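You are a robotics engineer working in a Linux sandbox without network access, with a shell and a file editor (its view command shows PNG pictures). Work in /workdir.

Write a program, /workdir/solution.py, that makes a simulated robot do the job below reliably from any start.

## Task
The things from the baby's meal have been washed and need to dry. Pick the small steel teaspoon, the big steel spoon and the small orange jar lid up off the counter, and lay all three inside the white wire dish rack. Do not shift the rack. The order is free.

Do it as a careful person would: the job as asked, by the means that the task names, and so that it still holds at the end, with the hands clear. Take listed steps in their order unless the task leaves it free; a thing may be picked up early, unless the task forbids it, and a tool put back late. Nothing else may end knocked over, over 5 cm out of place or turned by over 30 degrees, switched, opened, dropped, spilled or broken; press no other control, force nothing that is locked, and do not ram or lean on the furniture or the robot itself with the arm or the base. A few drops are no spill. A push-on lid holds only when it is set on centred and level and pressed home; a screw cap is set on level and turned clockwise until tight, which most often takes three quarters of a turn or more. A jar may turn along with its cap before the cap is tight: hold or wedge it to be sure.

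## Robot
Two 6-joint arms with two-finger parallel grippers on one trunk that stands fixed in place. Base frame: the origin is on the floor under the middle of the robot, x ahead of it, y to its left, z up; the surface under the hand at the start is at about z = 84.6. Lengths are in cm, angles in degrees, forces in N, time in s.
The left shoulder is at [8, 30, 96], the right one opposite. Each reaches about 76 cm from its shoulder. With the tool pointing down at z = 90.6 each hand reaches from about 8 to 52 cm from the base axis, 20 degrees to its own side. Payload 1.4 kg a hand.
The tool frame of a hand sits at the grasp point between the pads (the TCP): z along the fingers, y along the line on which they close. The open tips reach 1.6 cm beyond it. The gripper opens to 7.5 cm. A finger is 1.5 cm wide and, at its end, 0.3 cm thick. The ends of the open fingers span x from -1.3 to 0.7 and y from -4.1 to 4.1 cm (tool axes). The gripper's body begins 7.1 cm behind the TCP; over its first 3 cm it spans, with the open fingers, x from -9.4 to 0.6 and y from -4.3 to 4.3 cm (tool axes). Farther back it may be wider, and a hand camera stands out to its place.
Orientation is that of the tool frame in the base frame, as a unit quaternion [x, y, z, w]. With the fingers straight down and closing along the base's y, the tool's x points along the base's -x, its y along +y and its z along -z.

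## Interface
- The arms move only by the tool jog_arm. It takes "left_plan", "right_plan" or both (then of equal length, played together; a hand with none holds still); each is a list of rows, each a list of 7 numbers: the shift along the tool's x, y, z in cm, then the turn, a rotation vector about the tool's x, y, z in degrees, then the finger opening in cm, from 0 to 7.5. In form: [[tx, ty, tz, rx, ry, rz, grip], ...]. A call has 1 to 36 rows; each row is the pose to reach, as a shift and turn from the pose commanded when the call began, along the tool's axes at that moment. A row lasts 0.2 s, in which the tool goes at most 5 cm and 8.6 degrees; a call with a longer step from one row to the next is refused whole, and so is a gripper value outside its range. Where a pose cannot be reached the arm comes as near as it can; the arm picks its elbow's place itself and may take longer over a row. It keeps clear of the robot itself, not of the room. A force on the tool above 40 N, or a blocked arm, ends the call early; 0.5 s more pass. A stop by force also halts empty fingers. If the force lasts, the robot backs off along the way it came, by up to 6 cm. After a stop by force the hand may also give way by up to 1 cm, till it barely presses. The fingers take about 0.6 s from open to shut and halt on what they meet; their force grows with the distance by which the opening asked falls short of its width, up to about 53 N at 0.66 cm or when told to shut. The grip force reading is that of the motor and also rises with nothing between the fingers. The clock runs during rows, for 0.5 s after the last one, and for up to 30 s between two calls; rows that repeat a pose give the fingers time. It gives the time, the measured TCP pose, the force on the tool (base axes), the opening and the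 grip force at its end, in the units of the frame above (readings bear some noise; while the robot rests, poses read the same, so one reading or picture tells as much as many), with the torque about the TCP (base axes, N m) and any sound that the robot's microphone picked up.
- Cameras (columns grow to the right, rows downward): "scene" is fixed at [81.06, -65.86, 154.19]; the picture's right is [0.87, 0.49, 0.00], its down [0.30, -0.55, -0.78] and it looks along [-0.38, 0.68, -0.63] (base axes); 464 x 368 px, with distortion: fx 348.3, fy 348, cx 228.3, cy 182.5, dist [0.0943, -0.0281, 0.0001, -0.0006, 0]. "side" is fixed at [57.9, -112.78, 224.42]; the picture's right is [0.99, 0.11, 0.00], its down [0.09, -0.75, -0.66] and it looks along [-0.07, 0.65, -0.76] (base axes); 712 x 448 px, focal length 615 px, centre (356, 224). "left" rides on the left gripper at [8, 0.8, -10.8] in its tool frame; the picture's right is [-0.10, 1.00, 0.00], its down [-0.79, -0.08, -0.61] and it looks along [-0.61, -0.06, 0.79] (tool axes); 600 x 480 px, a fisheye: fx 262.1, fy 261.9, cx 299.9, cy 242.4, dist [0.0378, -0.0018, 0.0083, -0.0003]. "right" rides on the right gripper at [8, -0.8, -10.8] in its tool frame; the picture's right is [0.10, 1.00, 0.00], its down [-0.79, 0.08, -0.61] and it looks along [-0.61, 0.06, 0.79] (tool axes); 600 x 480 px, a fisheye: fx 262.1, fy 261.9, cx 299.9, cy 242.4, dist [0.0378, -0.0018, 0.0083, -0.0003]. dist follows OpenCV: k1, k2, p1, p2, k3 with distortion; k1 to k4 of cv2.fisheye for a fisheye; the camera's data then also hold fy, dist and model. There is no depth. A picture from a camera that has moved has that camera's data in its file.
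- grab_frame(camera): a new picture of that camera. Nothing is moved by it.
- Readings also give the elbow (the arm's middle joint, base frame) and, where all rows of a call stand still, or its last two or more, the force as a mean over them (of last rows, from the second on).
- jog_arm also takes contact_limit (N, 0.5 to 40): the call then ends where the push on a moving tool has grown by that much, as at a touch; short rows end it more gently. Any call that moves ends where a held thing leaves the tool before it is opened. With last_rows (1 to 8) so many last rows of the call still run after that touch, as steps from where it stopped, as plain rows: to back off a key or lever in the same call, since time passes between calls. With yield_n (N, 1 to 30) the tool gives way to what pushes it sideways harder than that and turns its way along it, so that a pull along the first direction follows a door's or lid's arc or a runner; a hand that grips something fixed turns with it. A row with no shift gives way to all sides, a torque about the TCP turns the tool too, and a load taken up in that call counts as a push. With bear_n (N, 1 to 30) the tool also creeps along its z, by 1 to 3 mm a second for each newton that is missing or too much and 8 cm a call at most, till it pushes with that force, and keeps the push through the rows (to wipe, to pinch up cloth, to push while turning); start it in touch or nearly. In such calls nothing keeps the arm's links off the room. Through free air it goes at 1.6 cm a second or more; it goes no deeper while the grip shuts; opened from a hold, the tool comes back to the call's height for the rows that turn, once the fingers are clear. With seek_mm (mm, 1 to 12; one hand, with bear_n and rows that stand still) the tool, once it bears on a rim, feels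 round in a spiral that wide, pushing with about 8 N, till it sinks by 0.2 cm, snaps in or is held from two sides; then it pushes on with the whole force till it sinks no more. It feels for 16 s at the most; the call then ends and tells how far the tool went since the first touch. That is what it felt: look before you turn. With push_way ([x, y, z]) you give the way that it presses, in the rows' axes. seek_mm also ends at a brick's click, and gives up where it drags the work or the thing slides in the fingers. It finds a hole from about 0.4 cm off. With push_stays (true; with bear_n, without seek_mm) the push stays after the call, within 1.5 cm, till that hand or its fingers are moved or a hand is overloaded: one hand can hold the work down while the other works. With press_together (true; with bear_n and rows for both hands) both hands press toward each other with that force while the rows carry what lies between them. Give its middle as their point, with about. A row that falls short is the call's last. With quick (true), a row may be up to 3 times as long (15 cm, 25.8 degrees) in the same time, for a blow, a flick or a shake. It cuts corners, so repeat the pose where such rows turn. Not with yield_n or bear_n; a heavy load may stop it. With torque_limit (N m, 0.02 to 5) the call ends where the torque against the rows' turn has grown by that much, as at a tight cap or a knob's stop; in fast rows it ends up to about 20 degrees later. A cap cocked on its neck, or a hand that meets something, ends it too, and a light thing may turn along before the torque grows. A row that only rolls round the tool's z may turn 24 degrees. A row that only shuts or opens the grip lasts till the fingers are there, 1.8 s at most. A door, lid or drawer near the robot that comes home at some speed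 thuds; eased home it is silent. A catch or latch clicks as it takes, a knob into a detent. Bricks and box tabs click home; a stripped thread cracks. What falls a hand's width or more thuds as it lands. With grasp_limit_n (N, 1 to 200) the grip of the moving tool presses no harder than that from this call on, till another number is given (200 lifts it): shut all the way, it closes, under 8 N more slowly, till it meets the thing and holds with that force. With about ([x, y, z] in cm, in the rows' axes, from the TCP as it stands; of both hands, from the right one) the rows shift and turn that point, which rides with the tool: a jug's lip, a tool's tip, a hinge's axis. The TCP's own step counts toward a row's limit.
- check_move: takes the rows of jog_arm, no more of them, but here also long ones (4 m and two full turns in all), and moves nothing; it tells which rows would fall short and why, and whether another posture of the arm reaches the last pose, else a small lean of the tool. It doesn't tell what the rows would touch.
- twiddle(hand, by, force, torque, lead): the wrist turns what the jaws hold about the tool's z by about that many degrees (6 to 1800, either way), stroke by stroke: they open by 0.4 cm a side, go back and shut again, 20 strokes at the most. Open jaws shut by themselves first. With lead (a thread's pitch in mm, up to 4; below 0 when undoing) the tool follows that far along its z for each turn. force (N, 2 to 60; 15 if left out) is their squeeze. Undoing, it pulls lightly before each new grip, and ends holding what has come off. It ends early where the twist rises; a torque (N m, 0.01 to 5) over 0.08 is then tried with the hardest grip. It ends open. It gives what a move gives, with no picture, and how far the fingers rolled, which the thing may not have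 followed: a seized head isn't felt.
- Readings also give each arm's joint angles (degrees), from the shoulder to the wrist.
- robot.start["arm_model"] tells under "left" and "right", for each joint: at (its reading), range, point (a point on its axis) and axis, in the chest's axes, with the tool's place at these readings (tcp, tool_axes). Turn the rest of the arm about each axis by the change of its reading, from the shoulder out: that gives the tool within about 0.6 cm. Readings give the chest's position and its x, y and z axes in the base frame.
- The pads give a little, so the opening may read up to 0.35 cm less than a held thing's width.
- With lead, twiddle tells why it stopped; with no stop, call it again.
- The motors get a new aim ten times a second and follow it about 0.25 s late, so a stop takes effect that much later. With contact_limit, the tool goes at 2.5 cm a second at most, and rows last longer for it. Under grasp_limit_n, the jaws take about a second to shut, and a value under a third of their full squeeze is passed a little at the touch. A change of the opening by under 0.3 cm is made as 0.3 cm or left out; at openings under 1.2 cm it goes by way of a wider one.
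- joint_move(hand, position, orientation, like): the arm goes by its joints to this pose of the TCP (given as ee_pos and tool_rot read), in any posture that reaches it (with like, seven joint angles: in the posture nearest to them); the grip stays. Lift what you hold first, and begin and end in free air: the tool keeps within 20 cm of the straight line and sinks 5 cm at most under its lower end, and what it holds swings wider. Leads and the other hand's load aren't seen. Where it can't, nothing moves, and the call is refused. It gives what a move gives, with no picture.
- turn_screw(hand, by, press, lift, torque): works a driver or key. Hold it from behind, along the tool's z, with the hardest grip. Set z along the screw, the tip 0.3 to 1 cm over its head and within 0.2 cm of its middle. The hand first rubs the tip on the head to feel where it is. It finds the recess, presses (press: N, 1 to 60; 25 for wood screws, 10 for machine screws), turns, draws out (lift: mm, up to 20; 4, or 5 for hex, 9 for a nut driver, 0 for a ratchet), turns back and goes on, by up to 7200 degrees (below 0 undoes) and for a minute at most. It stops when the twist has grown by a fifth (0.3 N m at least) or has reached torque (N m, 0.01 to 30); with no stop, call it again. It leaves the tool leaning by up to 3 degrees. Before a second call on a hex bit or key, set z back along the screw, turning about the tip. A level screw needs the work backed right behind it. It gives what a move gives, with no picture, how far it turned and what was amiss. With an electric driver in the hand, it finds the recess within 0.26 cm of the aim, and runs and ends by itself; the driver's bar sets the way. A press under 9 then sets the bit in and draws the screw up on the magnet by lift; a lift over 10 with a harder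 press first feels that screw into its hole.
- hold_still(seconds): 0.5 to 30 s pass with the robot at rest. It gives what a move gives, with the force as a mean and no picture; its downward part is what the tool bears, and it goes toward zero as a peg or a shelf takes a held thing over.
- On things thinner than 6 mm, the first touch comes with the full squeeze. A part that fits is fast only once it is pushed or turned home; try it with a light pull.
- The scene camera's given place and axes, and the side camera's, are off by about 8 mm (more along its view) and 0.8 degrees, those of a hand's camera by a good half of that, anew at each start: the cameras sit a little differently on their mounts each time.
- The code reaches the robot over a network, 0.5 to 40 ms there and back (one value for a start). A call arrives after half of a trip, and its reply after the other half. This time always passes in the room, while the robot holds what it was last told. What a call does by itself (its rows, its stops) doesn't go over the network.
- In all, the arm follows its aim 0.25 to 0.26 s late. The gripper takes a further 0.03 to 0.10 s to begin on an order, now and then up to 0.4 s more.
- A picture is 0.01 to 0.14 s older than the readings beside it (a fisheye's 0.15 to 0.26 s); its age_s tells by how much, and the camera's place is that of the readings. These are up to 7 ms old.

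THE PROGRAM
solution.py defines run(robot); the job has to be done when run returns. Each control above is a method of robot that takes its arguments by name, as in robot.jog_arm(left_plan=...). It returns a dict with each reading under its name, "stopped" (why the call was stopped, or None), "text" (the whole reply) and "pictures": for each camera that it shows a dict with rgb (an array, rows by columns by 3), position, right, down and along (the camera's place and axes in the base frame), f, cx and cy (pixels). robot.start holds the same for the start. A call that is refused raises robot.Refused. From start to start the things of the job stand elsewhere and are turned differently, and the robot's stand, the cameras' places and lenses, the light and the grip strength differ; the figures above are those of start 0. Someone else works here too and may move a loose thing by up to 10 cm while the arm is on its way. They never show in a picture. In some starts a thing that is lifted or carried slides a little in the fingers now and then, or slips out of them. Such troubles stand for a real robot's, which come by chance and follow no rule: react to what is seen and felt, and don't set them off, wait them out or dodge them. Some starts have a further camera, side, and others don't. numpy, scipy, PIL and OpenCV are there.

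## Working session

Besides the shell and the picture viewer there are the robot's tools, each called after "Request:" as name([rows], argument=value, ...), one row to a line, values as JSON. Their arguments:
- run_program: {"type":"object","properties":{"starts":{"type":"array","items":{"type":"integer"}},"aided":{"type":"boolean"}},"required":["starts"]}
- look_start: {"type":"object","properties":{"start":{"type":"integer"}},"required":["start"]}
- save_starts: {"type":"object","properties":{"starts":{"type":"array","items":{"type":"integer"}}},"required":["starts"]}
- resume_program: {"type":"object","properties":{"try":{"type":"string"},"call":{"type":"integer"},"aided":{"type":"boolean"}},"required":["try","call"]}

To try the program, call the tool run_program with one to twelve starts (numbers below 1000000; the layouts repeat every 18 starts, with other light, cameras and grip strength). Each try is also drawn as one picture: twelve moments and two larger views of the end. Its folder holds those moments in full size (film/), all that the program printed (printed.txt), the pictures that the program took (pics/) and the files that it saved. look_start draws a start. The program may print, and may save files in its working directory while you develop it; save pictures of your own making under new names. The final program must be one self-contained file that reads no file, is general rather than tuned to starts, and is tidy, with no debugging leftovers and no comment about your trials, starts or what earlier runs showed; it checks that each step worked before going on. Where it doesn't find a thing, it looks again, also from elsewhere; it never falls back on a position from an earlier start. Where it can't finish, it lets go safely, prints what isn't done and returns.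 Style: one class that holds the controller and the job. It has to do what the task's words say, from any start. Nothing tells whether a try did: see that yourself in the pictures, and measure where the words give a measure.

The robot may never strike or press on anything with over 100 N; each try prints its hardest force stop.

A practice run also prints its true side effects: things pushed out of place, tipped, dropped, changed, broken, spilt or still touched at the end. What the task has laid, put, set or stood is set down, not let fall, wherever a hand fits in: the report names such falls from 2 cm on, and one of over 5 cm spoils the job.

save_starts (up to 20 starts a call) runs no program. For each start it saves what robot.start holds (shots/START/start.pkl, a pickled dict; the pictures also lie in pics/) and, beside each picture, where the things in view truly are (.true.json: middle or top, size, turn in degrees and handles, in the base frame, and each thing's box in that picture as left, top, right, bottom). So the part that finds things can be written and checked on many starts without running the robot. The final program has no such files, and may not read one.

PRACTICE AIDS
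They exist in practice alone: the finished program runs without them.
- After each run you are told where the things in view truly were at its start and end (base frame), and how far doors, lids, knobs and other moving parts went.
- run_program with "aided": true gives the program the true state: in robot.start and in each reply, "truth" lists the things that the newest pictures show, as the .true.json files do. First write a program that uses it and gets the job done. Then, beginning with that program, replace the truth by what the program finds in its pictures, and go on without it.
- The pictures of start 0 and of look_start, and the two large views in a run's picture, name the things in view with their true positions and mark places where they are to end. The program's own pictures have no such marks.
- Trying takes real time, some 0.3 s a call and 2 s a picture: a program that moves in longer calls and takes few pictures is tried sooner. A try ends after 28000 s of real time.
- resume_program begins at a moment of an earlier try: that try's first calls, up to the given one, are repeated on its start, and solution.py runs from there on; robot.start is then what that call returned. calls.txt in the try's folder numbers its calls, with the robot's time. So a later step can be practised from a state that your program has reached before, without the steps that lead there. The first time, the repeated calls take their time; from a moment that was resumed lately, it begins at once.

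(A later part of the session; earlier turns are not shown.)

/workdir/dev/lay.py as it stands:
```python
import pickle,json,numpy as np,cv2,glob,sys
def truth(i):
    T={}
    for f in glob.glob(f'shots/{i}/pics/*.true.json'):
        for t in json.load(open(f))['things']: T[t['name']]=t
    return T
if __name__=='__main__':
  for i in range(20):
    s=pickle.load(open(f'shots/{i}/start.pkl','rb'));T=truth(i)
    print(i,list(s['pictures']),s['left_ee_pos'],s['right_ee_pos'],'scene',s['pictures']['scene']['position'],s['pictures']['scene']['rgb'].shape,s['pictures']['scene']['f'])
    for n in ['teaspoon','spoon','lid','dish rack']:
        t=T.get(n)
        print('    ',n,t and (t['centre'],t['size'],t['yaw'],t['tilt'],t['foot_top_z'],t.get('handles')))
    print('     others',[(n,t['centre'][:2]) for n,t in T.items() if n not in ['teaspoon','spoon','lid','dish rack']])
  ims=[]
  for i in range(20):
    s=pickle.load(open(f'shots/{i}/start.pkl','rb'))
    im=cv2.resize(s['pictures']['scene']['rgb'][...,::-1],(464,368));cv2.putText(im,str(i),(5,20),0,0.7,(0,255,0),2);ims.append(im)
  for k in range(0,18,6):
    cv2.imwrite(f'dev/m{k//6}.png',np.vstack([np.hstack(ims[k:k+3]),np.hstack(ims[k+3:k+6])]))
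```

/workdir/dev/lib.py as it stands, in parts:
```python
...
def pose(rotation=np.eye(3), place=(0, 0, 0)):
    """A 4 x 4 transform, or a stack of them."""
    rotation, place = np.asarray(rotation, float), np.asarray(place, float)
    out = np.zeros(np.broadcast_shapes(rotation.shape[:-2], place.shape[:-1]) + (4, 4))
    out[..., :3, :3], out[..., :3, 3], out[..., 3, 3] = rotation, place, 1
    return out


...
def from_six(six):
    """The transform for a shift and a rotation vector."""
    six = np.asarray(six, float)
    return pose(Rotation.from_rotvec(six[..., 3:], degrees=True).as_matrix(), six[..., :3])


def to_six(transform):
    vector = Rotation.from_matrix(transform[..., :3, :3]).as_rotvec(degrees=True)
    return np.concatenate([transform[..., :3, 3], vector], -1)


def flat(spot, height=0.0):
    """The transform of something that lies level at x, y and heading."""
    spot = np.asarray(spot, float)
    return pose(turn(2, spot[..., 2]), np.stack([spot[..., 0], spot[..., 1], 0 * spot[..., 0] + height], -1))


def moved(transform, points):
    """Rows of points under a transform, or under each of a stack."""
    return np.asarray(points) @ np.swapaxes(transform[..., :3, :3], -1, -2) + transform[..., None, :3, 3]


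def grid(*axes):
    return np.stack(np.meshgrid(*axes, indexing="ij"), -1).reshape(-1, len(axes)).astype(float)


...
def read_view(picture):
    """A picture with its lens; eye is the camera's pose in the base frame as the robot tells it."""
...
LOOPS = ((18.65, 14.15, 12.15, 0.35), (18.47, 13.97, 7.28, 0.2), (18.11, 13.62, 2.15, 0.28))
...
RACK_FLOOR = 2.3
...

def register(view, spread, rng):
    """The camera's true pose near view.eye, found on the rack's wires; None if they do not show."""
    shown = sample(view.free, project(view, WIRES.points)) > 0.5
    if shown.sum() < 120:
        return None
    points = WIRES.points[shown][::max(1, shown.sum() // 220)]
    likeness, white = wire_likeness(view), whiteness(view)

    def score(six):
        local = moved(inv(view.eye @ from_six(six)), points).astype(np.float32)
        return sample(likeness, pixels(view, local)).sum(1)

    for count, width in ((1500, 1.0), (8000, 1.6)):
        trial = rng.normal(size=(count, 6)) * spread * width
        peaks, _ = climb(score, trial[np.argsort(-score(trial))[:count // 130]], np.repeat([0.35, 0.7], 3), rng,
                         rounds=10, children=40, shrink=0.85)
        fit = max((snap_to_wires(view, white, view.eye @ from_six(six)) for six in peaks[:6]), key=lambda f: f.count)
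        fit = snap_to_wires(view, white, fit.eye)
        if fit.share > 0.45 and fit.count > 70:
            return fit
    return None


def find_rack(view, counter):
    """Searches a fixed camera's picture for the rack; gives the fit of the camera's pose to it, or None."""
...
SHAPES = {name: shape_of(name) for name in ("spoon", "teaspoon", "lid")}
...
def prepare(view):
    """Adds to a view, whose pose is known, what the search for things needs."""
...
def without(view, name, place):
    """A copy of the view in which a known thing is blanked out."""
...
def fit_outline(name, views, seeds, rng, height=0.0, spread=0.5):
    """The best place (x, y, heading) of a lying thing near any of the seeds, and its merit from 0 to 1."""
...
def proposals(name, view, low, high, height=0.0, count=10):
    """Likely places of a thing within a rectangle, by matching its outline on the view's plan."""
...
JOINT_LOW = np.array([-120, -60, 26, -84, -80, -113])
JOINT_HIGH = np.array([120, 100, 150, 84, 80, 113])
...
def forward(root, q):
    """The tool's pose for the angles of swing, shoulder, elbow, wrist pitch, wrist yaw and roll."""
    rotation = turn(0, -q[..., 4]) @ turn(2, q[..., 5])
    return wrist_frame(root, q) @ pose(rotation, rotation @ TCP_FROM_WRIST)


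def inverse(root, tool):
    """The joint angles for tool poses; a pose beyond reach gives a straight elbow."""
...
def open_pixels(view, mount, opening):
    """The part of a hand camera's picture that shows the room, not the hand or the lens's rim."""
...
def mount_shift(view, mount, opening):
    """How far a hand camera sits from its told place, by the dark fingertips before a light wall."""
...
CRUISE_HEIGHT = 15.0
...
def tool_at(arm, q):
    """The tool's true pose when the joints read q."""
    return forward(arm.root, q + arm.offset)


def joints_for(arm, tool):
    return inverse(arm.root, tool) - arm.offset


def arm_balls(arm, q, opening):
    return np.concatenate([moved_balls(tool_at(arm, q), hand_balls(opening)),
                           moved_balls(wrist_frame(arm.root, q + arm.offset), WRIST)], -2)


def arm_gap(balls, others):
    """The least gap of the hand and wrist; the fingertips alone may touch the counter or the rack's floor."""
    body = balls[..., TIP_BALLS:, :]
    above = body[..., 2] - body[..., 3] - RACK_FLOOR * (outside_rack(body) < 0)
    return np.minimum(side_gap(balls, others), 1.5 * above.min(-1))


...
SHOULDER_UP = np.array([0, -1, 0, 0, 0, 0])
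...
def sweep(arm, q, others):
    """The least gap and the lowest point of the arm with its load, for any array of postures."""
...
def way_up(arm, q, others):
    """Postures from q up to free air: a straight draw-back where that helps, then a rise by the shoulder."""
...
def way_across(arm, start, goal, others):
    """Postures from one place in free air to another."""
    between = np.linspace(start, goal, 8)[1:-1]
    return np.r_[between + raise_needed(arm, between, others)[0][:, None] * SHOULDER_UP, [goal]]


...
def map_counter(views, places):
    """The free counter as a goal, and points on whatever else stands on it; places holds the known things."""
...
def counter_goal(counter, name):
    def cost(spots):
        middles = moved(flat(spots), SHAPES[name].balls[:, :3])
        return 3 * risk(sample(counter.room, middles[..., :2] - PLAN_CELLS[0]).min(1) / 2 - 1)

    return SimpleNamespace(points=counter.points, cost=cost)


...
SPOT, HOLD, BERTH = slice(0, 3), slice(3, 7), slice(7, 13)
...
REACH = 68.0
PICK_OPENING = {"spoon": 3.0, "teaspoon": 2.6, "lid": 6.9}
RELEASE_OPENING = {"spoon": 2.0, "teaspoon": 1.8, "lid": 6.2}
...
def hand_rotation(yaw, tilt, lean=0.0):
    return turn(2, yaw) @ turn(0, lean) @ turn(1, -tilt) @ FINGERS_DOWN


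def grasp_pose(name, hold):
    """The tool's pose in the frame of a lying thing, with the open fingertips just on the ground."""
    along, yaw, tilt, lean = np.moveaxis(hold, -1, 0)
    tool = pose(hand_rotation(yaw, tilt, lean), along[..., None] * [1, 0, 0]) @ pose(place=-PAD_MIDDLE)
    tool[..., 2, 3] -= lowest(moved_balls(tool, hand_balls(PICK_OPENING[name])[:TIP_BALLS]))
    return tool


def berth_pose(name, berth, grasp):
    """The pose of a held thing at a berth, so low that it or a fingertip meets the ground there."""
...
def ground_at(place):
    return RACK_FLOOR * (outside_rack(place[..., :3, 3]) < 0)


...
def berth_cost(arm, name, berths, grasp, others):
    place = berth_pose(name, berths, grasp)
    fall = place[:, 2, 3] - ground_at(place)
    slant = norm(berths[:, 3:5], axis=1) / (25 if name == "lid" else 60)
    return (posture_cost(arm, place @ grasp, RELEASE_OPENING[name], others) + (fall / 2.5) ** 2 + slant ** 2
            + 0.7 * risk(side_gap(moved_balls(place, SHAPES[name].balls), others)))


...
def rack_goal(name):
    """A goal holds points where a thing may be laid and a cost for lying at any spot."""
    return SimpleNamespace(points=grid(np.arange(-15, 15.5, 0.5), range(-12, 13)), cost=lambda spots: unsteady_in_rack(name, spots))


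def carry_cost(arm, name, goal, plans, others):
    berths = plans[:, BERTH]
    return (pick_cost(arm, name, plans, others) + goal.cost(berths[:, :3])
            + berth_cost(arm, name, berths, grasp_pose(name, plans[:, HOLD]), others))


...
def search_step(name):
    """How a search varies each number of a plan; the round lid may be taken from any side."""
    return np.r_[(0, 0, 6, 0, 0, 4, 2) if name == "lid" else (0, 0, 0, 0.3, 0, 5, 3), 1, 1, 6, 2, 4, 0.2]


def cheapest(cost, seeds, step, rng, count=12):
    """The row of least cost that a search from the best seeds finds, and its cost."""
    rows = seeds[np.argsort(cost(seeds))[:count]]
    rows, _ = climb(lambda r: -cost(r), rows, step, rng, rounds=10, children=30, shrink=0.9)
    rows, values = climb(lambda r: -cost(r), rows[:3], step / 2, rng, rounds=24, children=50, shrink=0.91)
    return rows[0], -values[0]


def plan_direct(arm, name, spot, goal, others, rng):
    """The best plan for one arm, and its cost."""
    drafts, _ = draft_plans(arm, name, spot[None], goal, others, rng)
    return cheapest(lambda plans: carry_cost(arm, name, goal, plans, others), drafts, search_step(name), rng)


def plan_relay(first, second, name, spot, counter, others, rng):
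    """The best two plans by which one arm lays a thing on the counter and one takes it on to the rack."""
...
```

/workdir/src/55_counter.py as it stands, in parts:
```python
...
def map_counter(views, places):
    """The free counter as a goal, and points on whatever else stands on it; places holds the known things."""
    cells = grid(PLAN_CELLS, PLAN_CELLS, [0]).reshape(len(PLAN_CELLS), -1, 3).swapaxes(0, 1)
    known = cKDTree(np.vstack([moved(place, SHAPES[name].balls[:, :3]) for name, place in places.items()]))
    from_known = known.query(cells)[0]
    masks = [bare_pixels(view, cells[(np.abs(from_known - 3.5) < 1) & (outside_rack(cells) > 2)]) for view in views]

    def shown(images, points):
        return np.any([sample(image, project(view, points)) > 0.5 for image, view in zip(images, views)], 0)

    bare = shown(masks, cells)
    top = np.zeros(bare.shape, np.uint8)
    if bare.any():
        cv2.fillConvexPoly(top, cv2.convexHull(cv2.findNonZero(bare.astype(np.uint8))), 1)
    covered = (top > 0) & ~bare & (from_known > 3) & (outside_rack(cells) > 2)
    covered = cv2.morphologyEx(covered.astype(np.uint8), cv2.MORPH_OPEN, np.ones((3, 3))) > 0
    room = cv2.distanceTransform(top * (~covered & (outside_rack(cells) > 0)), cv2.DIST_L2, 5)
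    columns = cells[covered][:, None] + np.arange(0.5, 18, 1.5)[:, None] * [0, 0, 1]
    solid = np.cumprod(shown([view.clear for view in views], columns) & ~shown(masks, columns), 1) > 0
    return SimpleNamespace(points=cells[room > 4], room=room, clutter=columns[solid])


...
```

View /workdir/dev/a.png

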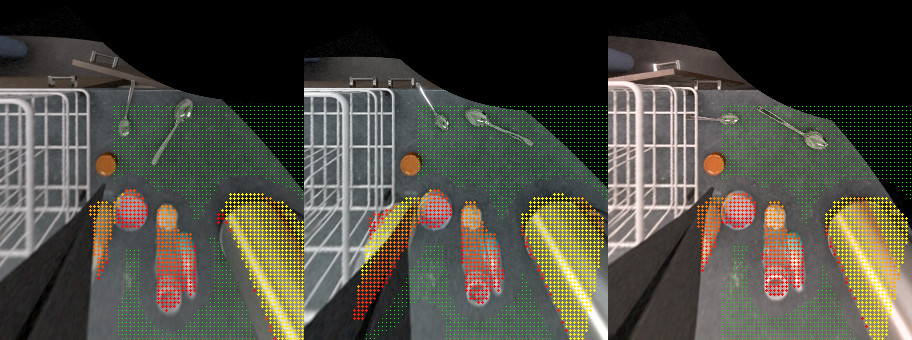

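```bash
cd /workdir
python3 - <<'E'
import sys;sys.path.insert(0,'dev')
from lib import *
import pickle
np.set_printoptions(precision=2,suppress=True,linewidth=200)
L,M=pickle.load(open('runs/003_start21/log.pkl','rb'))
for c,tag,r,l,k in L:
    if c in('left','right'):
        root=pose(place=np.array(l['chest position'])+[6,30 if c=='left' else -30,0]);j=np.array(l[c+'_joint angles']);q=j[[0,1,3,4,5,6]];q[4]=90-q[4]
        T=pose(Rotation.from_quat(l[c+'_tool_rot']).as_matrix(),l[c+'_ee_pos']);v=read_view(r['pictures'][c])
        print(c[0],to_six(inv(T)@forward(root,q)),inverse(root,T)-q,to_six(inv(T)@v.eye),l['chest position'])
print(l['left_tool_rot'],l['left_ee_pos'],l['left_joint angles'],{k:v for k,v in L[0][2]['pictures']['left'].items() if k!='rgb'})
E
```

```text
l [ -0.07 -12.3    0.05  -0.73   0.03  -0.61] [28.37 -0.06  0.12 -0.08 -6.63 28.37] [  8.1    0.7  -10.84 -28.52 -31.4   91.69] [0.01, 0.01, 96.0]
r [-0.02  0.04 -0.   -0.04 -0.02 -0.05] [-0.09  0.01  0.02  0.    0.04 -0.  ] [  8.06  -0.78 -10.89 -30.67 -27.78  81.03] [0.01, 0.01, 96.0]
r [-0.01  0.04  0.   -0.05  0.01 -0.17] [-0.06 -0.03  0.04 -0.03 -0.04  0.12] [  8.08  -0.78 -10.9  -30.7  -27.72  80.94] [0.01, 0.01, 96.0]
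r [-0.    0.01  0.02  0.02  0.1   0.09] [-0.01 -0.16  0.22 -0.17  0.02 -0.1 ] [  8.07  -0.75 -10.9  -30.56 -27.79  81.05] [0.01, 0.01, 96.0]
r [ 0.02 -0.02 -0.01  0.07 -0.03 -0.05] [ 0.02  0.1  -0.14  0.12  0.02  0.08] [  8.08  -0.77 -10.88 -30.53 -27.83  80.94] [0.01, 0.01, 96.0]
r [-0.03 -0.07 -0.02  0.15 -0.    0.09] [ 0.02 -0.11  0.28 -0.12  0.13 -0.07] [  8.05  -0.78 -10.88 -30.52 -27.79  81.01] [0.01, 0.01, 96.0]
l [ 0.4   8.02 -0.58 -8.44 -0.01 -6.01] [-13.79  -0.04   0.05  -0.01   2.76  -2.04] [  8.07   0.72 -10.81 -28.59 -31.31  91.81] [0.01, 0.01, 96.0]
l [  22.88    4.16   -0.75   -5.06   -0.15 -159.55] [-47.43   0.06  -0.     0.06  14.63 115.72] [  8.09   0.69 -10.81 -28.51 -31.29  91.85] [0.01, 0.01, 96.0]
l [ 33.26  41.95 -25.13 -54.01  -0.13 -71.62] [-77.38   0.06  -0.02   0.06  -7.03  10.14] [  8.09   0.68 -10.82 -28.63 -31.4   91.81] [0.01, 0.01, 96.0]
[0.362, 0.876, -0.12, 0.296] [41.92, 0.44, 106.96] [38.7, 21.4, 0.0, 63.4, 58.0, 86.5, -5.1] {'position': array([ 19.68,  36.96, 114.88]), 'right': array([0.1 , 0.99, 0.02]), 'down': array([ 0.64, -0.08,  0.77]), 'along': array([ 0.76, -0.07, -0.64]), 'f': 262.1, 'cx': 299.9, 'cy': 242.4, 'fy': 261.9, 'dist': array([ 0.04, -0.  ,  0.01, -0.  ]), 'model': 'fisheye', 'age_s': 0.217}
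```

```bash
cd /workdir && python3 - <<'E'
s=open('src/20_rack.py').read()
s=s.replace("def register(view, spread, rng):","def register(view, covariance, rng):")
s=s.replace("trial = rng.normal(size=(count, 6)) * spread * width","trial = rng.multivariate_normal(np.zeros(6), covariance, count) * width")
s=s.replace("((1500, 1.0), (8000, 1.6))","((1500, 1.0), (8000, 1.5), (20000, 1.5))")
open('src/20_rack.py','w').write(s)
s=open('src/30_things.py').read()
s=s.rstrip()+'''


def search(name, views, middle, reach, rng):
    """The likeliest pose of a thing within a square, on the counter or in the rack, and its merit."""
    inner = np.array(LOOPS[2][:2]) - 2
    low, high = middle - reach, middle + reach
    found = []
    for height, low, high in (0, low, high), (RACK_FLOOR, np.maximum(low, -inner), np.minimum(high, inner)):
        if (high - low).min() > 1:
            seeds = [spot for view in views for spot in proposals(name, view, low, high, height)]
            spot, merit = fit_outline(name, views, seeds, rng, height)
            found.append((flat(spot, height), merit))
    return max(found, key=lambda item: item[1])


'''
open('src/30_things.py','w').write(s)
s=open('src/10_geom.py').read()
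s=s.replace('''def moved(transform''','''def spot_of(place):
    return np.r_[place[:2, 3], np.degrees(np.arctan2(place[1, 0], place[0, 0]))]


def moved(transform''',1)
open('src/10_geom.py','w').write(s)
E
cat > src/80_job.py <<'E'
# ---------------------------------------------------------------- the job

ORDER = ("spoon", "teaspoon", "lid")
GRIP_FORCE = {"spoon": 40, "teaspoon": 40, "lid": 18}
HELD_WIDTH = {"spoon": (0.08, 1.6), "teaspoon": (0.06, 1.3), "lid": (4.2, 5.6)}
DEAD_BAND = np.array([0.18, 0.7, 0.5, 0.25, 0.25, 0.32])
FAST, SLOW, CREEP = 3.2, 1.6, 0.6
HOVER = 2.4
FOUND = 0.42
# spread of the errors: the rack's pose, then for each arm its root's place and its joints' offsets
ERROR_SPREAD = np.r_[1.3, 1.3, 1.0, 0.3, 0.3, 0.9, np.tile([0.7, 0.7, 0.7, 1, 1, 2.2, 2.2, 2.2, 2.2], 2)]
# hand poses in the base frame: x, y, height over the counter, yaw, tilt and lean
PARKED = {"right": (36, -36, 27, -5, 55, 0), "left": (34, 42, 27, 0, 55, 0)}
OVER_COUNTER = ((("right", (42, -27, 17, 5, 12, 0)), ("right", (46, -12, 17, 25, 21, 0))),
                (("right", (47, -14, 17, 70, 10, -18)), ("right", (46, -34, 19, -20, 15, 0))),
                (("left", (46, 36, 19, -20, 15, 0)), ("left", (46, 4, 19, -60, 25, 10))))


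class DishRackJob:
    """Drives both arms and does the job. A step that goes wrong raises RuntimeError and is taken up anew."""

    def __init__(self, robot):
        self.robot, self.reading = robot, robot.start
        self.rng = np.random.default_rng(0)
        self.arms = {name: self.new_arm(name, k) for k, name in enumerate(("right", "left"))}
        self.rack = self.error = self.covariance = self.counter = None
        self.places = {}
        self.kept_free = np.zeros((0, 3))

    def new_arm(self, name, index):
        points = np.array(self.reading["arm_model"][name]["point"])
        arm = SimpleNamespace(
            name=name, told_root=pose(place=np.r_[points[0, :2], points[1, 2]] + self.reading["chest position"]),
            errors=np.r_[0:6, 6 + 9 * index:15 + 9 * index], width=self.reading[name + "_gripper_width"],
            load=None, held=None, goal=None, berth=None, parked=False)
        arm.opening = min(arm.width, 7.5)
        arm.command = arm.seen_at = self.joints(arm)
        arm.mount = inv(forward(arm.told_root, arm.command)) @ read_view(self.reading["pictures"][name]).eye
        return arm

    # ------------------------------------------------------------ moving

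    def joints(self, arm):
        swing, shoulder, _, elbow, pitch, yaw, roll = self.reading[arm.name + "_joint angles"]
        mirror = -1 if arm.name == "left" else 1
        return np.array([mirror * swing, shoulder, elbow, pitch, mirror * (90 - yaw), mirror * roll])

    def follow(self, arm, postures, pace, rest=2, **options):
        """Goes through the postures, each joint's command leading by what its friction takes."""
        here = self.joints(arm)
        lead = np.clip(arm.command - here, -4 * DEAD_BAND, 4 * DEAD_BAND)
        commands = [here + lead]
        for q in postures:
            way = np.sign(q - here) * (np.abs(q - here) > 0.07)
            lead = np.where(way == 0, lead, way * np.maximum(way * lead, 0.7 * DEAD_BAND))
            step = to_six(inv(forward(arm.told_root, commands[-1])) @ forward(arm.told_root, q + lead))
            count = int(max(norm(step[:3]), norm(step[3:]) / 2, np.abs(q - here).max() / 2) / pace) + 1
            commands += list(np.linspace(commands[-1], q + lead, count + 1)[1:])
            here = q
        commands += commands[-1:] * rest
        for first in range(0, len(commands) - 1, 36):
            self.jog(arm, np.array(commands[first:first + 37]), **options)

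    def jog(self, arm, commands, **options):
        poses = forward(arm.told_root, commands)
        rows = np.c_[to_six(inv(poses[0]) @ poses[1:]), np.full(len(poses) - 1, arm.opening)]
        self.reading = self.robot.jog_arm(**{arm.name + "_plan": rows.tolist()}, **options)
        stopped = self.reading["stopped"]
        arm.command = self.joints(arm) if stopped else commands[-1]
        arm.width, arm.parked = self.reading[arm.name + "_gripper_width"], False
        if arm.load and not self.holds(arm, arm.load):
            name, arm.load = arm.load, None
            raise RuntimeError(f"the {name} slipped out of the hand")
        if stopped:
            raise RuntimeError(f"the {arm.name} arm was stopped: {stopped}")

    def holds(self, arm, name):
        low, high = HELD_WIDTH[name]
        return low < arm.width < high

    def grip(self, arm, opening, force=200):
        arm.opening = opening
        self.follow(arm, [], SLOW, rest=8 if opening == 0 else 4, grasp_limit_n=force)

    def tool(self, arm):
        return tool_at(arm, self.joints(arm))

    def miss(self, arm, q):
        off = to_six(inv(self.tool(arm)) @ tool_at(arm, q))
        return max(norm(off[:3]), norm(off[3:]) / 10)

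    def settle(self, arm, q, within=0.14):
        for _ in range(6):
            if self.miss(arm, q) > within:
                self.follow(arm, [q], SLOW)

    def above(self, arm, tool, height=HOVER):
        """The posture from which the shoulder alone lowers the tool by height to the given pose."""
        return joints_for(arm, tool) + SHOULDER_UP * np.degrees(height / norm((tool - arm.root)[:2, 3]))

    def rise(self, arm):
        others = self.obstacles()
        if sweep(arm, self.joints(arm), others)[1] < CRUISE_HEIGHT - 1.5:
            self.follow(arm, way_up(arm, self.joints(arm), others), SLOW)

    def travel(self, arm, q):
        """Goes through free air to a posture, with the other arm out of the way."""
        for other in self.arms.values():
            if other is not arm:
                self.park(other)
        self.rise(arm)
        self.follow(arm, way_across(arm, self.joints(arm), q, self.obstacles()), FAST)

    def park(self, arm):
        if not arm.parked:
            self.rise(arm)
            self.follow(arm, way_across(arm, self.joints(arm), self.posture(arm, PARKED[arm.name]), self.obstacles()), FAST)
            arm.parked = True

    def posture(self, arm, numbers):
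        x, y, height, *angles = numbers
        tool = pose(hand_rotation(*angles), (x, y, self.rack[2, 3] + height))
        return np.clip(inverse(arm.told_root, tool), JOINT_LOW + 4, JOINT_HIGH)

    def obstacles(self, besides=None):
        """Points on all that the hand has to keep off, but for the rack and the thing named."""
        points = [moved(place, SHAPES[name].balls[:, :3]) for name, place in self.places.items() if name != besides]
        return cKDTree(np.vstack([self.kept_free, *points, *([self.counter.clutter] if self.counter else [])]))

    # ------------------------------------------------------------ seeing

    def picture(self, camera):
        return read_view(self.robot.grab_frame(camera=camera)["pictures"][camera])

    def locate_rack(self, counter_height):
        """Finds the rack with a fixed camera, and starts the arms' error model from that."""
        for camera in [name for name in ("scene", "side", "scene") if name in self.robot.start["pictures"]]:
            view = self.picture(camera)
            fit = find_rack(view, counter_height)
            if fit:
                rack = view.eye @ inv(fit.eye)
                self.rack = flat(spot_of(rack), rack[2, 3])
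                self.covariance = np.diag(ERROR_SPREAD ** 2)
                self.set_error(np.zeros(len(ERROR_SPREAD)))
                return
        raise RuntimeError("the dish rack does not show")

    def set_error(self, error):
        self.error = error
        for arm in self.arms.values():
            own = error[arm.errors]
            arm.root, arm.offset = from_six(own[:6]) @ inv(self.rack) @ arm.told_root @ pose(place=own[6:9]), own[9:]

    def look(self, arm):
        """A hand camera's view. Where the rack shows in it, a Kalman step corrects the arm's errors."""
        view, q, error = self.picture(arm.name), self.joints(arm), self.error
        view.free = open_pixels(view, arm.mount, arm.width)
        eyes = []
        for nudge in np.r_[1e-3 * np.eye(len(error)), [0 * error]]:
            self.set_error(error + nudge)
            eyes.append(self.tool(arm) @ arm.mount)
        view.eye = eyes.pop()
        slope = to_six(inv(view.eye) @ np.array(eyes)).T / 1e-3
        drift = np.zeros(len(error))
        drift[arm.errors[6:]] = np.repeat([0.2, 0.45], [3, 6]) * min(0.4 + norm(q - arm.seen_at) / 60, 1)
        covariance = self.covariance + np.diag(drift ** 2)
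        expected = slope @ covariance @ slope.T
        fit = register(view, expected, self.rng)
        view.registered = fit is not None
        if fit:
            noise = inv(fit.information + 0.1 * np.eye(6)) + np.diag(np.repeat([0.03, 0.1], 3) ** 2)
            gain = covariance @ slope.T @ inv(expected + noise)
            self.set_error(error + gain @ to_six(inv(view.eye) @ fit.eye))
            self.covariance, arm.seen_at, view.eye = covariance - gain @ slope @ covariance, q, fit.eye
        return prepare(view)

    def look_from(self, hand, numbers):
        arm = self.arms[hand]
        arm.opening = 0
        self.travel(arm, self.posture(arm, numbers))
        return self.look(arm)

    def alone(self, name, views):
        """The views with the other known things blanked out."""
        for other, place in self.places.items():
            if other != name:
                views = [without(view, other, place) for view in views]
        return views

    def survey(self):
        """Looks for the things whose place is not known, from more and more poses."""
        views, middle = [], moved(inv(self.rack), [(52, 0, 0)])[0, :2]
        for poses in OVER_COUNTER:
            views += [self.look_from(hand, numbers) for hand, numbers in poses]
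            for name in ORDER:
                if name not in self.places:
                    place, merit = search(name, self.alone(name, views), middle, 50, self.rng)
                    if merit > FOUND:
                        self.places[name] = place
            if self.counter is None and self.places:
                self.counter = map_counter(views, self.places)
            if len(self.places) == len(ORDER):
                return

    def relocate(self, name, views, reach=14):
        """Finds a thing again, first where it is thought to be; gives how far off it was."""
        before, views = self.places[name], self.alone(name, views)
        spot, merit = fit_outline(name, views, [spot_of(before)] * 12, self.rng, before[2, 3])
        place = flat(spot, before[2, 3])
        if merit < FOUND:
            place, merit = search(name, views, before[:2, 3], reach, self.rng)
        if merit < FOUND:
            del self.places[name]
            raise RuntimeError(f"the {name} does not show where it was")
        self.places[name] = place
        return norm(moved(place - before, SHAPES[name].balls[:, :3] * (name != "lid")), axis=1).max()

    # ------------------------------------------------------------ handling

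    def choose_plan(self, name, others):
        """The arm, plan and goal for a thing's next carry, and the berth in the rack that it leads to."""
        spot, rack = spot_of(self.places[name]), rack_goal(name)
        nearest = sorted(self.arms.values(), key=lambda arm: norm(spot[:2] - arm.root[:2, 3]))
        options = []
        for arm in nearest:
            if arm is nearest[0] or norm(spot[:2] - arm.root[:2, 3]) < REACH:
                plan, cost = plan_direct(arm, name, spot, rack, others, self.rng)
                options.append((cost, arm, plan, rack, plan[BERTH]))
        for second in nearest[::-1]:
            if min(option[0] for option in options) > 0.6:
                counter = counter_goal(self.counter, name)
                plan, onward, cost = plan_relay(nearest[0], second, name, spot, counter, others, self.rng)
                if plan is not None:
                    options.append((cost + 0.3, nearest[0], plan, counter, onward[BERTH]))
        return min(options, key=lambda option: option[0])

    def pick(self, name):
        """Goes over a thing, looks at it again on the way down, grips it and lifts it."""
        if name == "lid":
            self.kept_free = np.zeros((0, 3))
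        others = self.obstacles(name)
        cost, arm, plan, goal, _ = self.choose_plan(name, others)
        if cost > 6:
            raise RuntimeError(f"there is no safe way to take the {name}")

        def thing():
            spot = spot_of(self.places[name])
            return np.r_[spot[:2], plan[2]] if name == "lid" else spot

        def target():
            return flat(thing()) @ grasp_pose(name, plan[HOLD])

        self.rise(arm)
        arm.opening = arm.width = PICK_OPENING[name]
        self.travel(arm, way_up(arm, self.above(arm, target()), others)[-1])
        if self.relocate(name, [self.look(arm)]) > 3:
            raise RuntimeError(f"the {name} has moved")
        plan[SPOT] = thing()
        plan, _ = cheapest(lambda plans: carry_cost(arm, name, goal, plans, others), np.tile(plan, (3, 1)),
                           search_step(name) / 2, self.rng)
        self.follow(arm, way_up(arm, self.above(arm, target()), others)[::-1], SLOW)
        for _ in range(3):
            if self.relocate(name, [self.look(arm)]) > 1.8:
                raise RuntimeError(f"the {name} has moved")
            off = self.miss(arm, self.above(arm, target()))
            self.settle(arm, self.above(arm, target()))
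            if off < 0.6:
                break
        self.lower(arm, self.above(arm, target(), -0.25))
        self.grip(arm, 0, GRIP_FORCE[name])
        if not self.holds(arm, name):
            self.grip(arm, PICK_OPENING[name])
            self.follow(arm, [self.above(arm, target())], SLOW)
            raise RuntimeError(f"the fingers missed the {name}")
        del self.places[name]
        arm.load, arm.held, arm.goal, arm.berth = name, inv(grasp_pose(name, plan[HOLD])), goal, plan[BERTH]
        self.rise(arm)

    def lower(self, arm, q):
        self.follow(arm, [q], CREEP)
        if self.miss(arm, q) > 0.35:
            self.follow(arm, [q], CREEP)

    def lay(self, arm):
        """Carries the held thing to its berth, sets it down, lets go and checks that it lies there."""
        name, others = arm.load, self.obstacles()

        def cost(berths):
            return arm.goal.cost(berths[:, :3]) + berth_cost(arm, name, berths, inv(arm.held), others)

        def target():
            return berth_pose(name, arm.berth, inv(arm.held)) @ inv(arm.held)

        self.travel(arm, way_up(arm, self.above(arm, target()), others)[-1])
        self.look(arm)
        arm.berth, _ = cheapest(cost, np.tile(arm.berth, (3, 1)), search_step(name)[BERTH] / 2, self.rng)
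        self.follow(arm, way_up(arm, self.above(arm, target()), others)[::-1], SLOW)
        self.look(arm)
        self.settle(arm, self.above(arm, target()), 0.2)
        self.lower(arm, self.above(arm, target(), 0.1))
        arm.load = None
        self.places[name] = flat(arm.berth[:3], ground_at(flat(arm.berth[:3])))
        self.grip(arm, RELEASE_OPENING[name])
        self.follow(arm, [self.above(arm, target())], SLOW)
        views = [self.look(arm)]
        self.rise(arm)
        self.relocate(name, views + [self.look(arm)])

    def in_rack(self, name):
        return name in self.places and self.places[name][2, 3] > 1

    def begin(self):
        """Lifts the hands, finds the rack and measures where the hand cameras sit."""
        for arm in self.arms.values():
            start = forward(arm.told_root, self.joints(arm))[:3, 3]
            heights = np.linspace(start[2], max(start[2], COUNTER_HEIGHT + 19), 7)[1:]
            tilts = np.interp(heights - COUNTER_HEIGHT, [5, 12, 19], [0, 3, 14])
            tools = pose(hand_rotation(0, tilts), grid([start[0]], [start[1]], heights))
            self.follow(arm, np.clip(inverse(arm.told_root, tools), JOINT_LOW, JOINT_HIGH), FAST)
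        self.rack = pose(place=(0, 0, COUNTER_HEIGHT))
        for arm in self.arms.values():
            arm.opening = 7.5
            for aside in (0, 12, -12):
                self.follow(arm, [self.posture(arm, np.add(PARKED[arm.name], (0, 0, 0, aside, 0, 0)))], FAST)
                shift = mount_shift(self.picture(arm.name), arm.mount, arm.width)
                if shift is not None:
                    arm.mount = pose(place=shift) @ arm.mount
                    break
            arm.parked = True
        self.locate_rack(COUNTER_HEIGHT)

    def run(self):
        self.begin()
        self.survey()
        if "lid" in self.places:
            berth = self.choose_plan("lid", cKDTree(self.counter.clutter))[-1]
            self.kept_free = moved(flat(berth[:3], RACK_FLOOR), SHAPES["lid"].balls[:, :3] * [1.6, 1.6, 1])
        for _ in range(16):
            try:
                loaded = [arm for arm in self.arms.values() if arm.load]
                left = [name for name in ORDER if not self.in_rack(name)]
                if loaded:
                    self.lay(loaded[0])
                elif not left:
                    break
                elif len(self.places) < len(ORDER):
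                    self.survey()
                else:
                    self.pick(left[0])
            except RuntimeError as trouble:
                print(trouble)
        for arm in self.arms.values():
            self.park(arm)


def run(robot):
    DishRackJob(robot).run()
E
sed -i 's/^ORDER = /COUNTER_HEIGHT = 85.0\nORDER = /' src/80_job.py
cat > dev/debug.py <<'E'

# ======== debug hooks
import pickle, traceback
np.set_printoptions(precision=1,suppress=True,linewidth=250)
_L=[];_V=[];_S=SimpleNamespace(n=0,truth={},W=None,job=None,tag='',pic=None)
def log(*a):_L.append(f'{_S.n:3d} '+' '.join(str(x) for x in a))
class _R:
    def __init__(s,r):s.r=r;s.start=r.start;s.Refused=r.Refused;s.up(r.start)
    def up(s,o):
        for t in o.get('truth') or []:_S.truth[t['name']]=dict(t,n=_S.n)
    def __getattr__(s,k):
        def f(**kw):
            _S.n+=1;o=getattr(s.r,k)(**kw);s.up(o)
            if o.get('stopped') or any(w in o['text'] for w in('thud','click','sound')):log('TEXT',o.get('stopped'),[l for l in o['text'].split('\n') if not l.startswith(('left_','right_','chest'))])
            return o
        return f
def _true(name):
    if name not in _S.truth or _S.truth[name]['n']!=_S.n:return None
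    k=_S.truth['dish rack'];W=flat([*k['centre'][:2],k['yaw']],k['foot_top_z'][0]);t=_S.truth[name]
    return np.r_[moved(inv(W),[t['centre']])[0],(t['yaw']-k['yaw']+180)%360-180,t['tilt']]
def _wrap(name,before=None,after=None,cls=True):
    f=getattr(DishRackJob,name) if cls else globals()[name]
    def g(*a,**k):
        if before:before(*a,**k)
        r=f(*a,**k)
        if after:after(r,*a,**k)
        return r
    setattr(DishRackJob,name,g) if cls else globals().__setitem__(name,g)
def _reg(r,v,*a):_S.reg='-' if r is None else f'{r.share:.2f}/{r.count}'
_wrap('register',after=_reg,cls=False)
def _b(s,arm):_S.T=s.tool(arm)
def _a(v,s,arm):
    T=s.tool(arm);log('look',arm.name[0],_S.reg,'at',T[:3,3],'d',(T-_S.T)[:3,3],'w',arm.width,*(['held',moved(T@arm.held,[[0,0,.7]])[0],spot_of(T@arm.held)[2].round(),'true',_true(arm.load)] if arm.load else []))
    _V.append(dict(n=_S.n,hand=arm.name,eye=v.eye,mount=arm.mount,width=arm.width,tool=T,load=arm.load,held=arm.held,places=dict(s.places),reg=v.registered,true={n:_true(n) for n in ORDER},tag=_S.tag,q=s.joints(arm),prior=_S.T@arm.mount))
_wrap('look',_b,_a)
_wrap('fit_outline',after=lambda r,name,views,seeds,rng,height=0,**k:log('  fit',name,len(views),height,r[0],'%.2f'%r[1],*(['true',_true(name)] if _true(name) is not None else [])),cls=False)
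_wrap('mount_shift',after=lambda r,*a:log('mount',r),cls=False)
_wrap('choose_plan',after=lambda r,s,name,*a:log('PLAN',name,'%.2f'%r[0],r[1].name,r[2]))
_wrap('pick',lambda s,name:setattr(_S,'tag','pick '+name))
_wrap('lay',lambda s,arm:(setattr(_S,'tag','lay '+arm.load),log('LAY',arm.load)))
_wrap('survey',lambda s,*a:(setattr(_S,'tag','survey'),log('SURVEY')))
def _st(r,s,arm,q,*a):log('  settle',_S.n-_S.n0,(s.tool(arm)-tool_at(arm,q))[:3,3],'was',_S.m0)
def _s0(s,arm,q,*a):_S.n0=_S.n;_S.m0=(s.tool(arm)-tool_at(arm,q))[:3,3]
_wrap('settle',_s0,_st)
_wrap('lower',_s0,lambda r,s,arm,q,*a:log('  lower',_S.n-_S.n0,(s.tool(arm)-tool_at(arm,q))[:3,3],'lead',arm.command-s.joints(arm),'F',s.reading[arm.name+'_force'],'gap %.1f'%arm_gap(arm_balls(arm,s.joints(arm),arm.width),cKDTree(np.zeros((0,3))))))
_wrap('grip',after=lambda r,s,arm,*a:log('  grip',a,arm.width,s.reading[arm.name+'_grasp_force']))
_print=print
def print(*a):log('PRINT',*a);_print(*a)
def run(robot):
    try:DishRackJob(_R(robot)).run()
    except Exception:print(traceback.format_exc())
    finally:
        open('log.txt','w').write('\n'.join(_L)+'\n');pickle.dump(_V,open('looks.pkl','wb'))
E
cat > dev/build.sh <<'E'
cd /workdir; cat src/*.py > dev/lib.py; cp dev/lib.py solution.py
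[ "$1" = dbg ] && cat dev/debug.py >> solution.py
python3 -c "import solution" && wc -l solution.py
E
sh dev/build.sh dbg; python3 -c "
from scipy.spatial import cKDTree;import numpy as np
print(cKDTree(np.zeros((0,3))).query(np.ones((2,2,3)),distance_upper_bound=7))"
```

```text
1294 solution.py
(array([[inf, inf],
       [inf, inf]]), array([[0, 0],
       [0, 0]]))
```

Request:
run_program(starts=[3], aided=true)

```text
start 3: the program ran to its end; ended at 16 s after 11 calls; force stops 0; side effects: none; picture: runs/004_start3/film.png
truly, at the start (base frame, cm): teaspoon middle [44.1, -8.9, 84.9], turned 12.0 degrees; dish rack middle [51.5, 18.2, 90.5], turned -87.0 degrees; spoon middle [50.5, -19.1, 85.2], turned -149.0 degrees; lid middle [57.4, -3.0, 84.9], turned -87.0 degrees; baby bottle middle [71.3, -17.0, 88.9], turned -112.0 degrees; onion end middle [53.4, 55.8, 86.1], turned -17.0 degrees; jar lid middle [68.9, -8.3, 85.0], turned -87.0 degrees; electric kettle middle [74.4, -40.0, 93.9], turned -128.0 degrees; kettle switch middle [69.5, -46.3, 103.1], turned to 0.0 degrees (shut 0.0, open 12.0); baby bottle hood middle [78.5, -21.1, 87.7], turned -67.0 degrees; teal teat ring middle [78.5, -21.1, 87.0], turned -67.0 degrees; kettle lid middle [76.2, -37.8, 102.7], turned to -0.0 degrees (shut 0.0, open 80.0); chopping board middle [58.9, 58.8, 84.9], turned -85.0 degrees; plastic cup middle [56.0, -35.7, 51.1], turned -87.0 degrees; lemon peel middle [61.7, 56.3, 86.1], turned -62.0 degrees; milk powder jar middle [71.7, 1.0, 89.0], turned -87.0 degrees
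truly, at the end (base frame, cm): teaspoon middle [44.1, -8.9, 84.9], turned 12.0 degrees; dish rack middle [51.5, 18.2, 90.5], turned -87.0 degrees; spoon middle [50.5, -19.1, 85.2], turned -149.0 degrees; lid middle [57.4, -3.0, 84.9], turned -87.0 degrees; jar lid middle [68.9, -8.3, 85.0], turned -87.0 degrees; baby bottle middle [71.3, -17.0, 88.9], turned -112.0 degrees; milk powder jar middle [71.7, 1.0, 89.0], turned -87.0 degrees; measuring scoop middle [73.8, 0.8, 88.3], turned -178.0 degrees; onion end middle [53.4, 55.8, 86.1], turned -17.0 degrees; baby bottle hood middle [78.5, -21.1, 87.7], turned -67.0 degrees; teal teat ring middle [78.5, -21.1, 87.0], turned -67.0 degrees; kettle lid middle [76.2, -37.8, 102.7], turned to -0.0 degrees (shut 0.0, open 80.0); chopping board middle [58.9, 58.8, 84.9], turned -85.0 degrees; lemon peel middle [61.7, 56.3, 86.1], turned -62.0 degrees; electric kettle middle [74.4, -40.0, 93.9], turned -128.0 degrees; kettle switch middle [69.5, -46.3, 103.1], turned to 0.0 degrees (shut 0.0, open 12.0)
truly, parts that move: kettle switch turns from 0 (shut) to 12 (open) degrees: 0 at the start, 0 to 0 on the way, 0 at the end; kettle lid turns from 0 (shut) to 80 (open) degrees: -0 at the start, -0 to -0 on the way, -0 at the end
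Traceback (most recent call last):
  File "solution.py", line 1291, in run
    try:DishRackJob(_R(robot)).run()
        ~~~~~~~~~~~~~~~~~~~~~~~~~~^^
  File "solution.py", line 1220, in run
    berth = self.choose_plan("lid", cKDTree(self.counter.clutter))[-1]
            ~~~~~~~~~~~~~~~~^^^^^^^^^^^^^^^^^^^^^^^^^^^^^^^^^^^^^^
  File "solution.py", line 1266, in g
    r=f(*a,**k)
  File "solution.py", line 1116, in choose_plan
    plan, onward, cost = plan_relay(nearest[0], second, name, spot, counter, others, self.rng)
                         ~~~~~~~~~~^^^^^^^^^^^^^^^^^^^^^^^^^^^^^^^^^^^^^^^^^^^^^^^^^^^^^^^^^^^
  File "solution.py", line 873, in plan_relay
    near = norm(counter.points - second.root[:2, 3], axis=1) < REACH
                ~~~~~~~~~~~~~~~^~~~~~~~~~~~~~~~~~~~
ValueError: operands could not be broadcast together with shapes (1497,3) (2,)
```

```bash
cd /workdir && sed -i 's/points=cells\[room > 4\]/points=cells[room > 4, :2]/' src/55_counter.py && sh dev/build.sh dbg; cat runs/004_start3/log.txt
```

```text
1294 solution.py
  4 mount [-0.1 -0.1  0.7]
  6 mount [-0.3  0.3  0.5]
  7 SURVEY
  9 look r 0.56/383 at [ 44.4 -12.3  17.6] d [ 0.  -0.9  0.7] w 0.0
 11 look r 0.55/436 at [30.1 -7.8 17.6] d [ 0.1 -0.1 -0.2] w 0.0
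 11   fit spoon 2 0 [ 37.   -2.9 298. ] 0.74 true [ 37.2  -3.    0.9 -62.    0. ]
 11   fit spoon 2 2.3 [ 17.7   3.9 343.2] 0.16 true [ 37.2  -3.    0.9 -62.    0. ]
 11   fit teaspoon 2 0 [26.6 -8.8 99.3] 0.59 true [26.7 -8.8  0.6 99.   2. ]
 11   fit teaspoon 2 2.3 [-17.3   5.8 129.2] 0.08 true [26.7 -8.8  0.6 99.   2. ]
 11   fit lid 2 0 [21.4  4.8  0. ] 0.82 true [21.5  4.8  0.6  0.   0. ]
 11   fit lid 2 2.3 [  4.2 -12.3   0. ] 0.03 true [21.5  4.8  0.6  0.   0. ]
 11 PRINT Traceback (most recent call last):
  File "solution.py", line 1291, in run
    try:DishRackJob(_R(robot)).run()
        ~~~~~~~~~~~~~~~~~~~~~~~~~~^^
  File "solution.py", line 1220, in run
    berth = self.choose_plan("lid", cKDTree(self.counter.clutter))[-1]
            ~~~~~~~~~~~~~~~~^^^^^^^^^^^^^^^^^^^^^^^^^^^^^^^^^^^^^^
  File "solution.py", line 1266, in g
    r=f(*a,**k)
  File "solution.py", line 1116, in choose_plan
    plan, onward, cost = plan_relay(nearest[0], second, name, spot, counter, others, self.rng)
                         ~~~~~~~~~~^^^^^^^^^^^^^^^^^^^^^^^^^^^^^^^^^^^^^^^^^^^^^^^^^^^^^^^^^^^
  File "solution.py", line 873, in plan_relay
    near = norm(counter.points - second.root[:2, 3], axis=1) < REACH
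                ~~~~~~~~~~~~~~~^~~~~~~~~~~~~~~~~~~~
ValueError: operands could not be broadcast together with shapes (1497,3) (2,) 
```

Request:
run_program(starts=[3], aided=true)

```text
start 3: the program ran to its end; ended at 162 s after 60 calls; force stops 0; side effects: none; picture: runs/005_start3/film.png
truly, at the start (base frame, cm): teaspoon middle [44.1, -8.9, 84.9], turned 12.0 degrees; dish rack middle [51.5, 18.2, 90.5], turned -87.0 degrees; spoon middle [50.5, -19.1, 85.2], turned -149.0 degrees; lid middle [57.4, -3.0, 84.9], turned -87.0 degrees; baby bottle middle [71.3, -17.0, 88.9], turned -112.0 degrees; onion end middle [53.4, 55.8, 86.1], turned -17.0 degrees; jar lid middle [68.9, -8.3, 85.0], turned -87.0 degrees; electric kettle middle [74.4, -40.0, 93.9], turned -128.0 degrees; kettle switch middle [69.5, -46.3, 103.1], turned to 0.0 degrees (shut 0.0, open 12.0); baby bottle hood middle [78.5, -21.1, 87.7], turned -67.0 degrees; teal teat ring middle [78.5, -21.1, 87.0], turned -67.0 degrees; kettle lid middle [76.2, -37.8, 102.7], turned to -0.0 degrees (shut 0.0, open 80.0); chopping board middle [58.9, 58.8, 84.9], turned -85.0 degrees; plastic cup middle [56.0, -35.7, 51.1], turned -87.0 degrees; lemon peel middle [61.7, 56.3, 86.1], turned -62.0 degrees; milk powder jar middle [71.7, 1.0, 89.0], turned -87.0 degrees
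truly, at the end (base frame, cm): teaspoon middle [44.1, -8.9, 84.9], turned 12.0 degrees; dish rack middle [51.5, 18.2, 90.5], turned -87.0 degrees; spoon middle [50.5, -19.1, 85.2], turned -149.0 degrees; lid middle [57.4, -3.0, 84.9], turned -87.0 degrees; onion end middle [53.4, 55.8, 86.1], turned -17.0 degrees; kettle switch middle [69.5, -46.3, 103.1], turned to 0.0 degrees (shut 0.0, open 12.0); chopping board middle [58.9, 58.8, 84.9], turned -85.0 degrees; lemon peel middle [61.7, 56.3, 86.1], turned -62.0 degrees; kettle lid middle [76.2, -37.8, 102.7], turned to -0.0 degrees (shut 0.0, open 80.0); electric kettle middle [74.4, -40.0, 93.9], turned -128.0 degrees
truly, parts that move: kettle switch turns from 0 (shut) to 12 (open) degrees: 0 at the start, 0 to 0 on the way, 0 at the end; kettle lid turns from 0 (shut) to 80 (open) degrees: -0 at the start, -0 to -0 on the way, -0 at the end
the spoon does not show where it was
the spoon does not show where it was
the spoon does not show where it was
the spoon does not show where it was
the spoon does not show where it was
the spoon does not show where it was
the spoon does not show where it was
the spoon does not show where it was
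```

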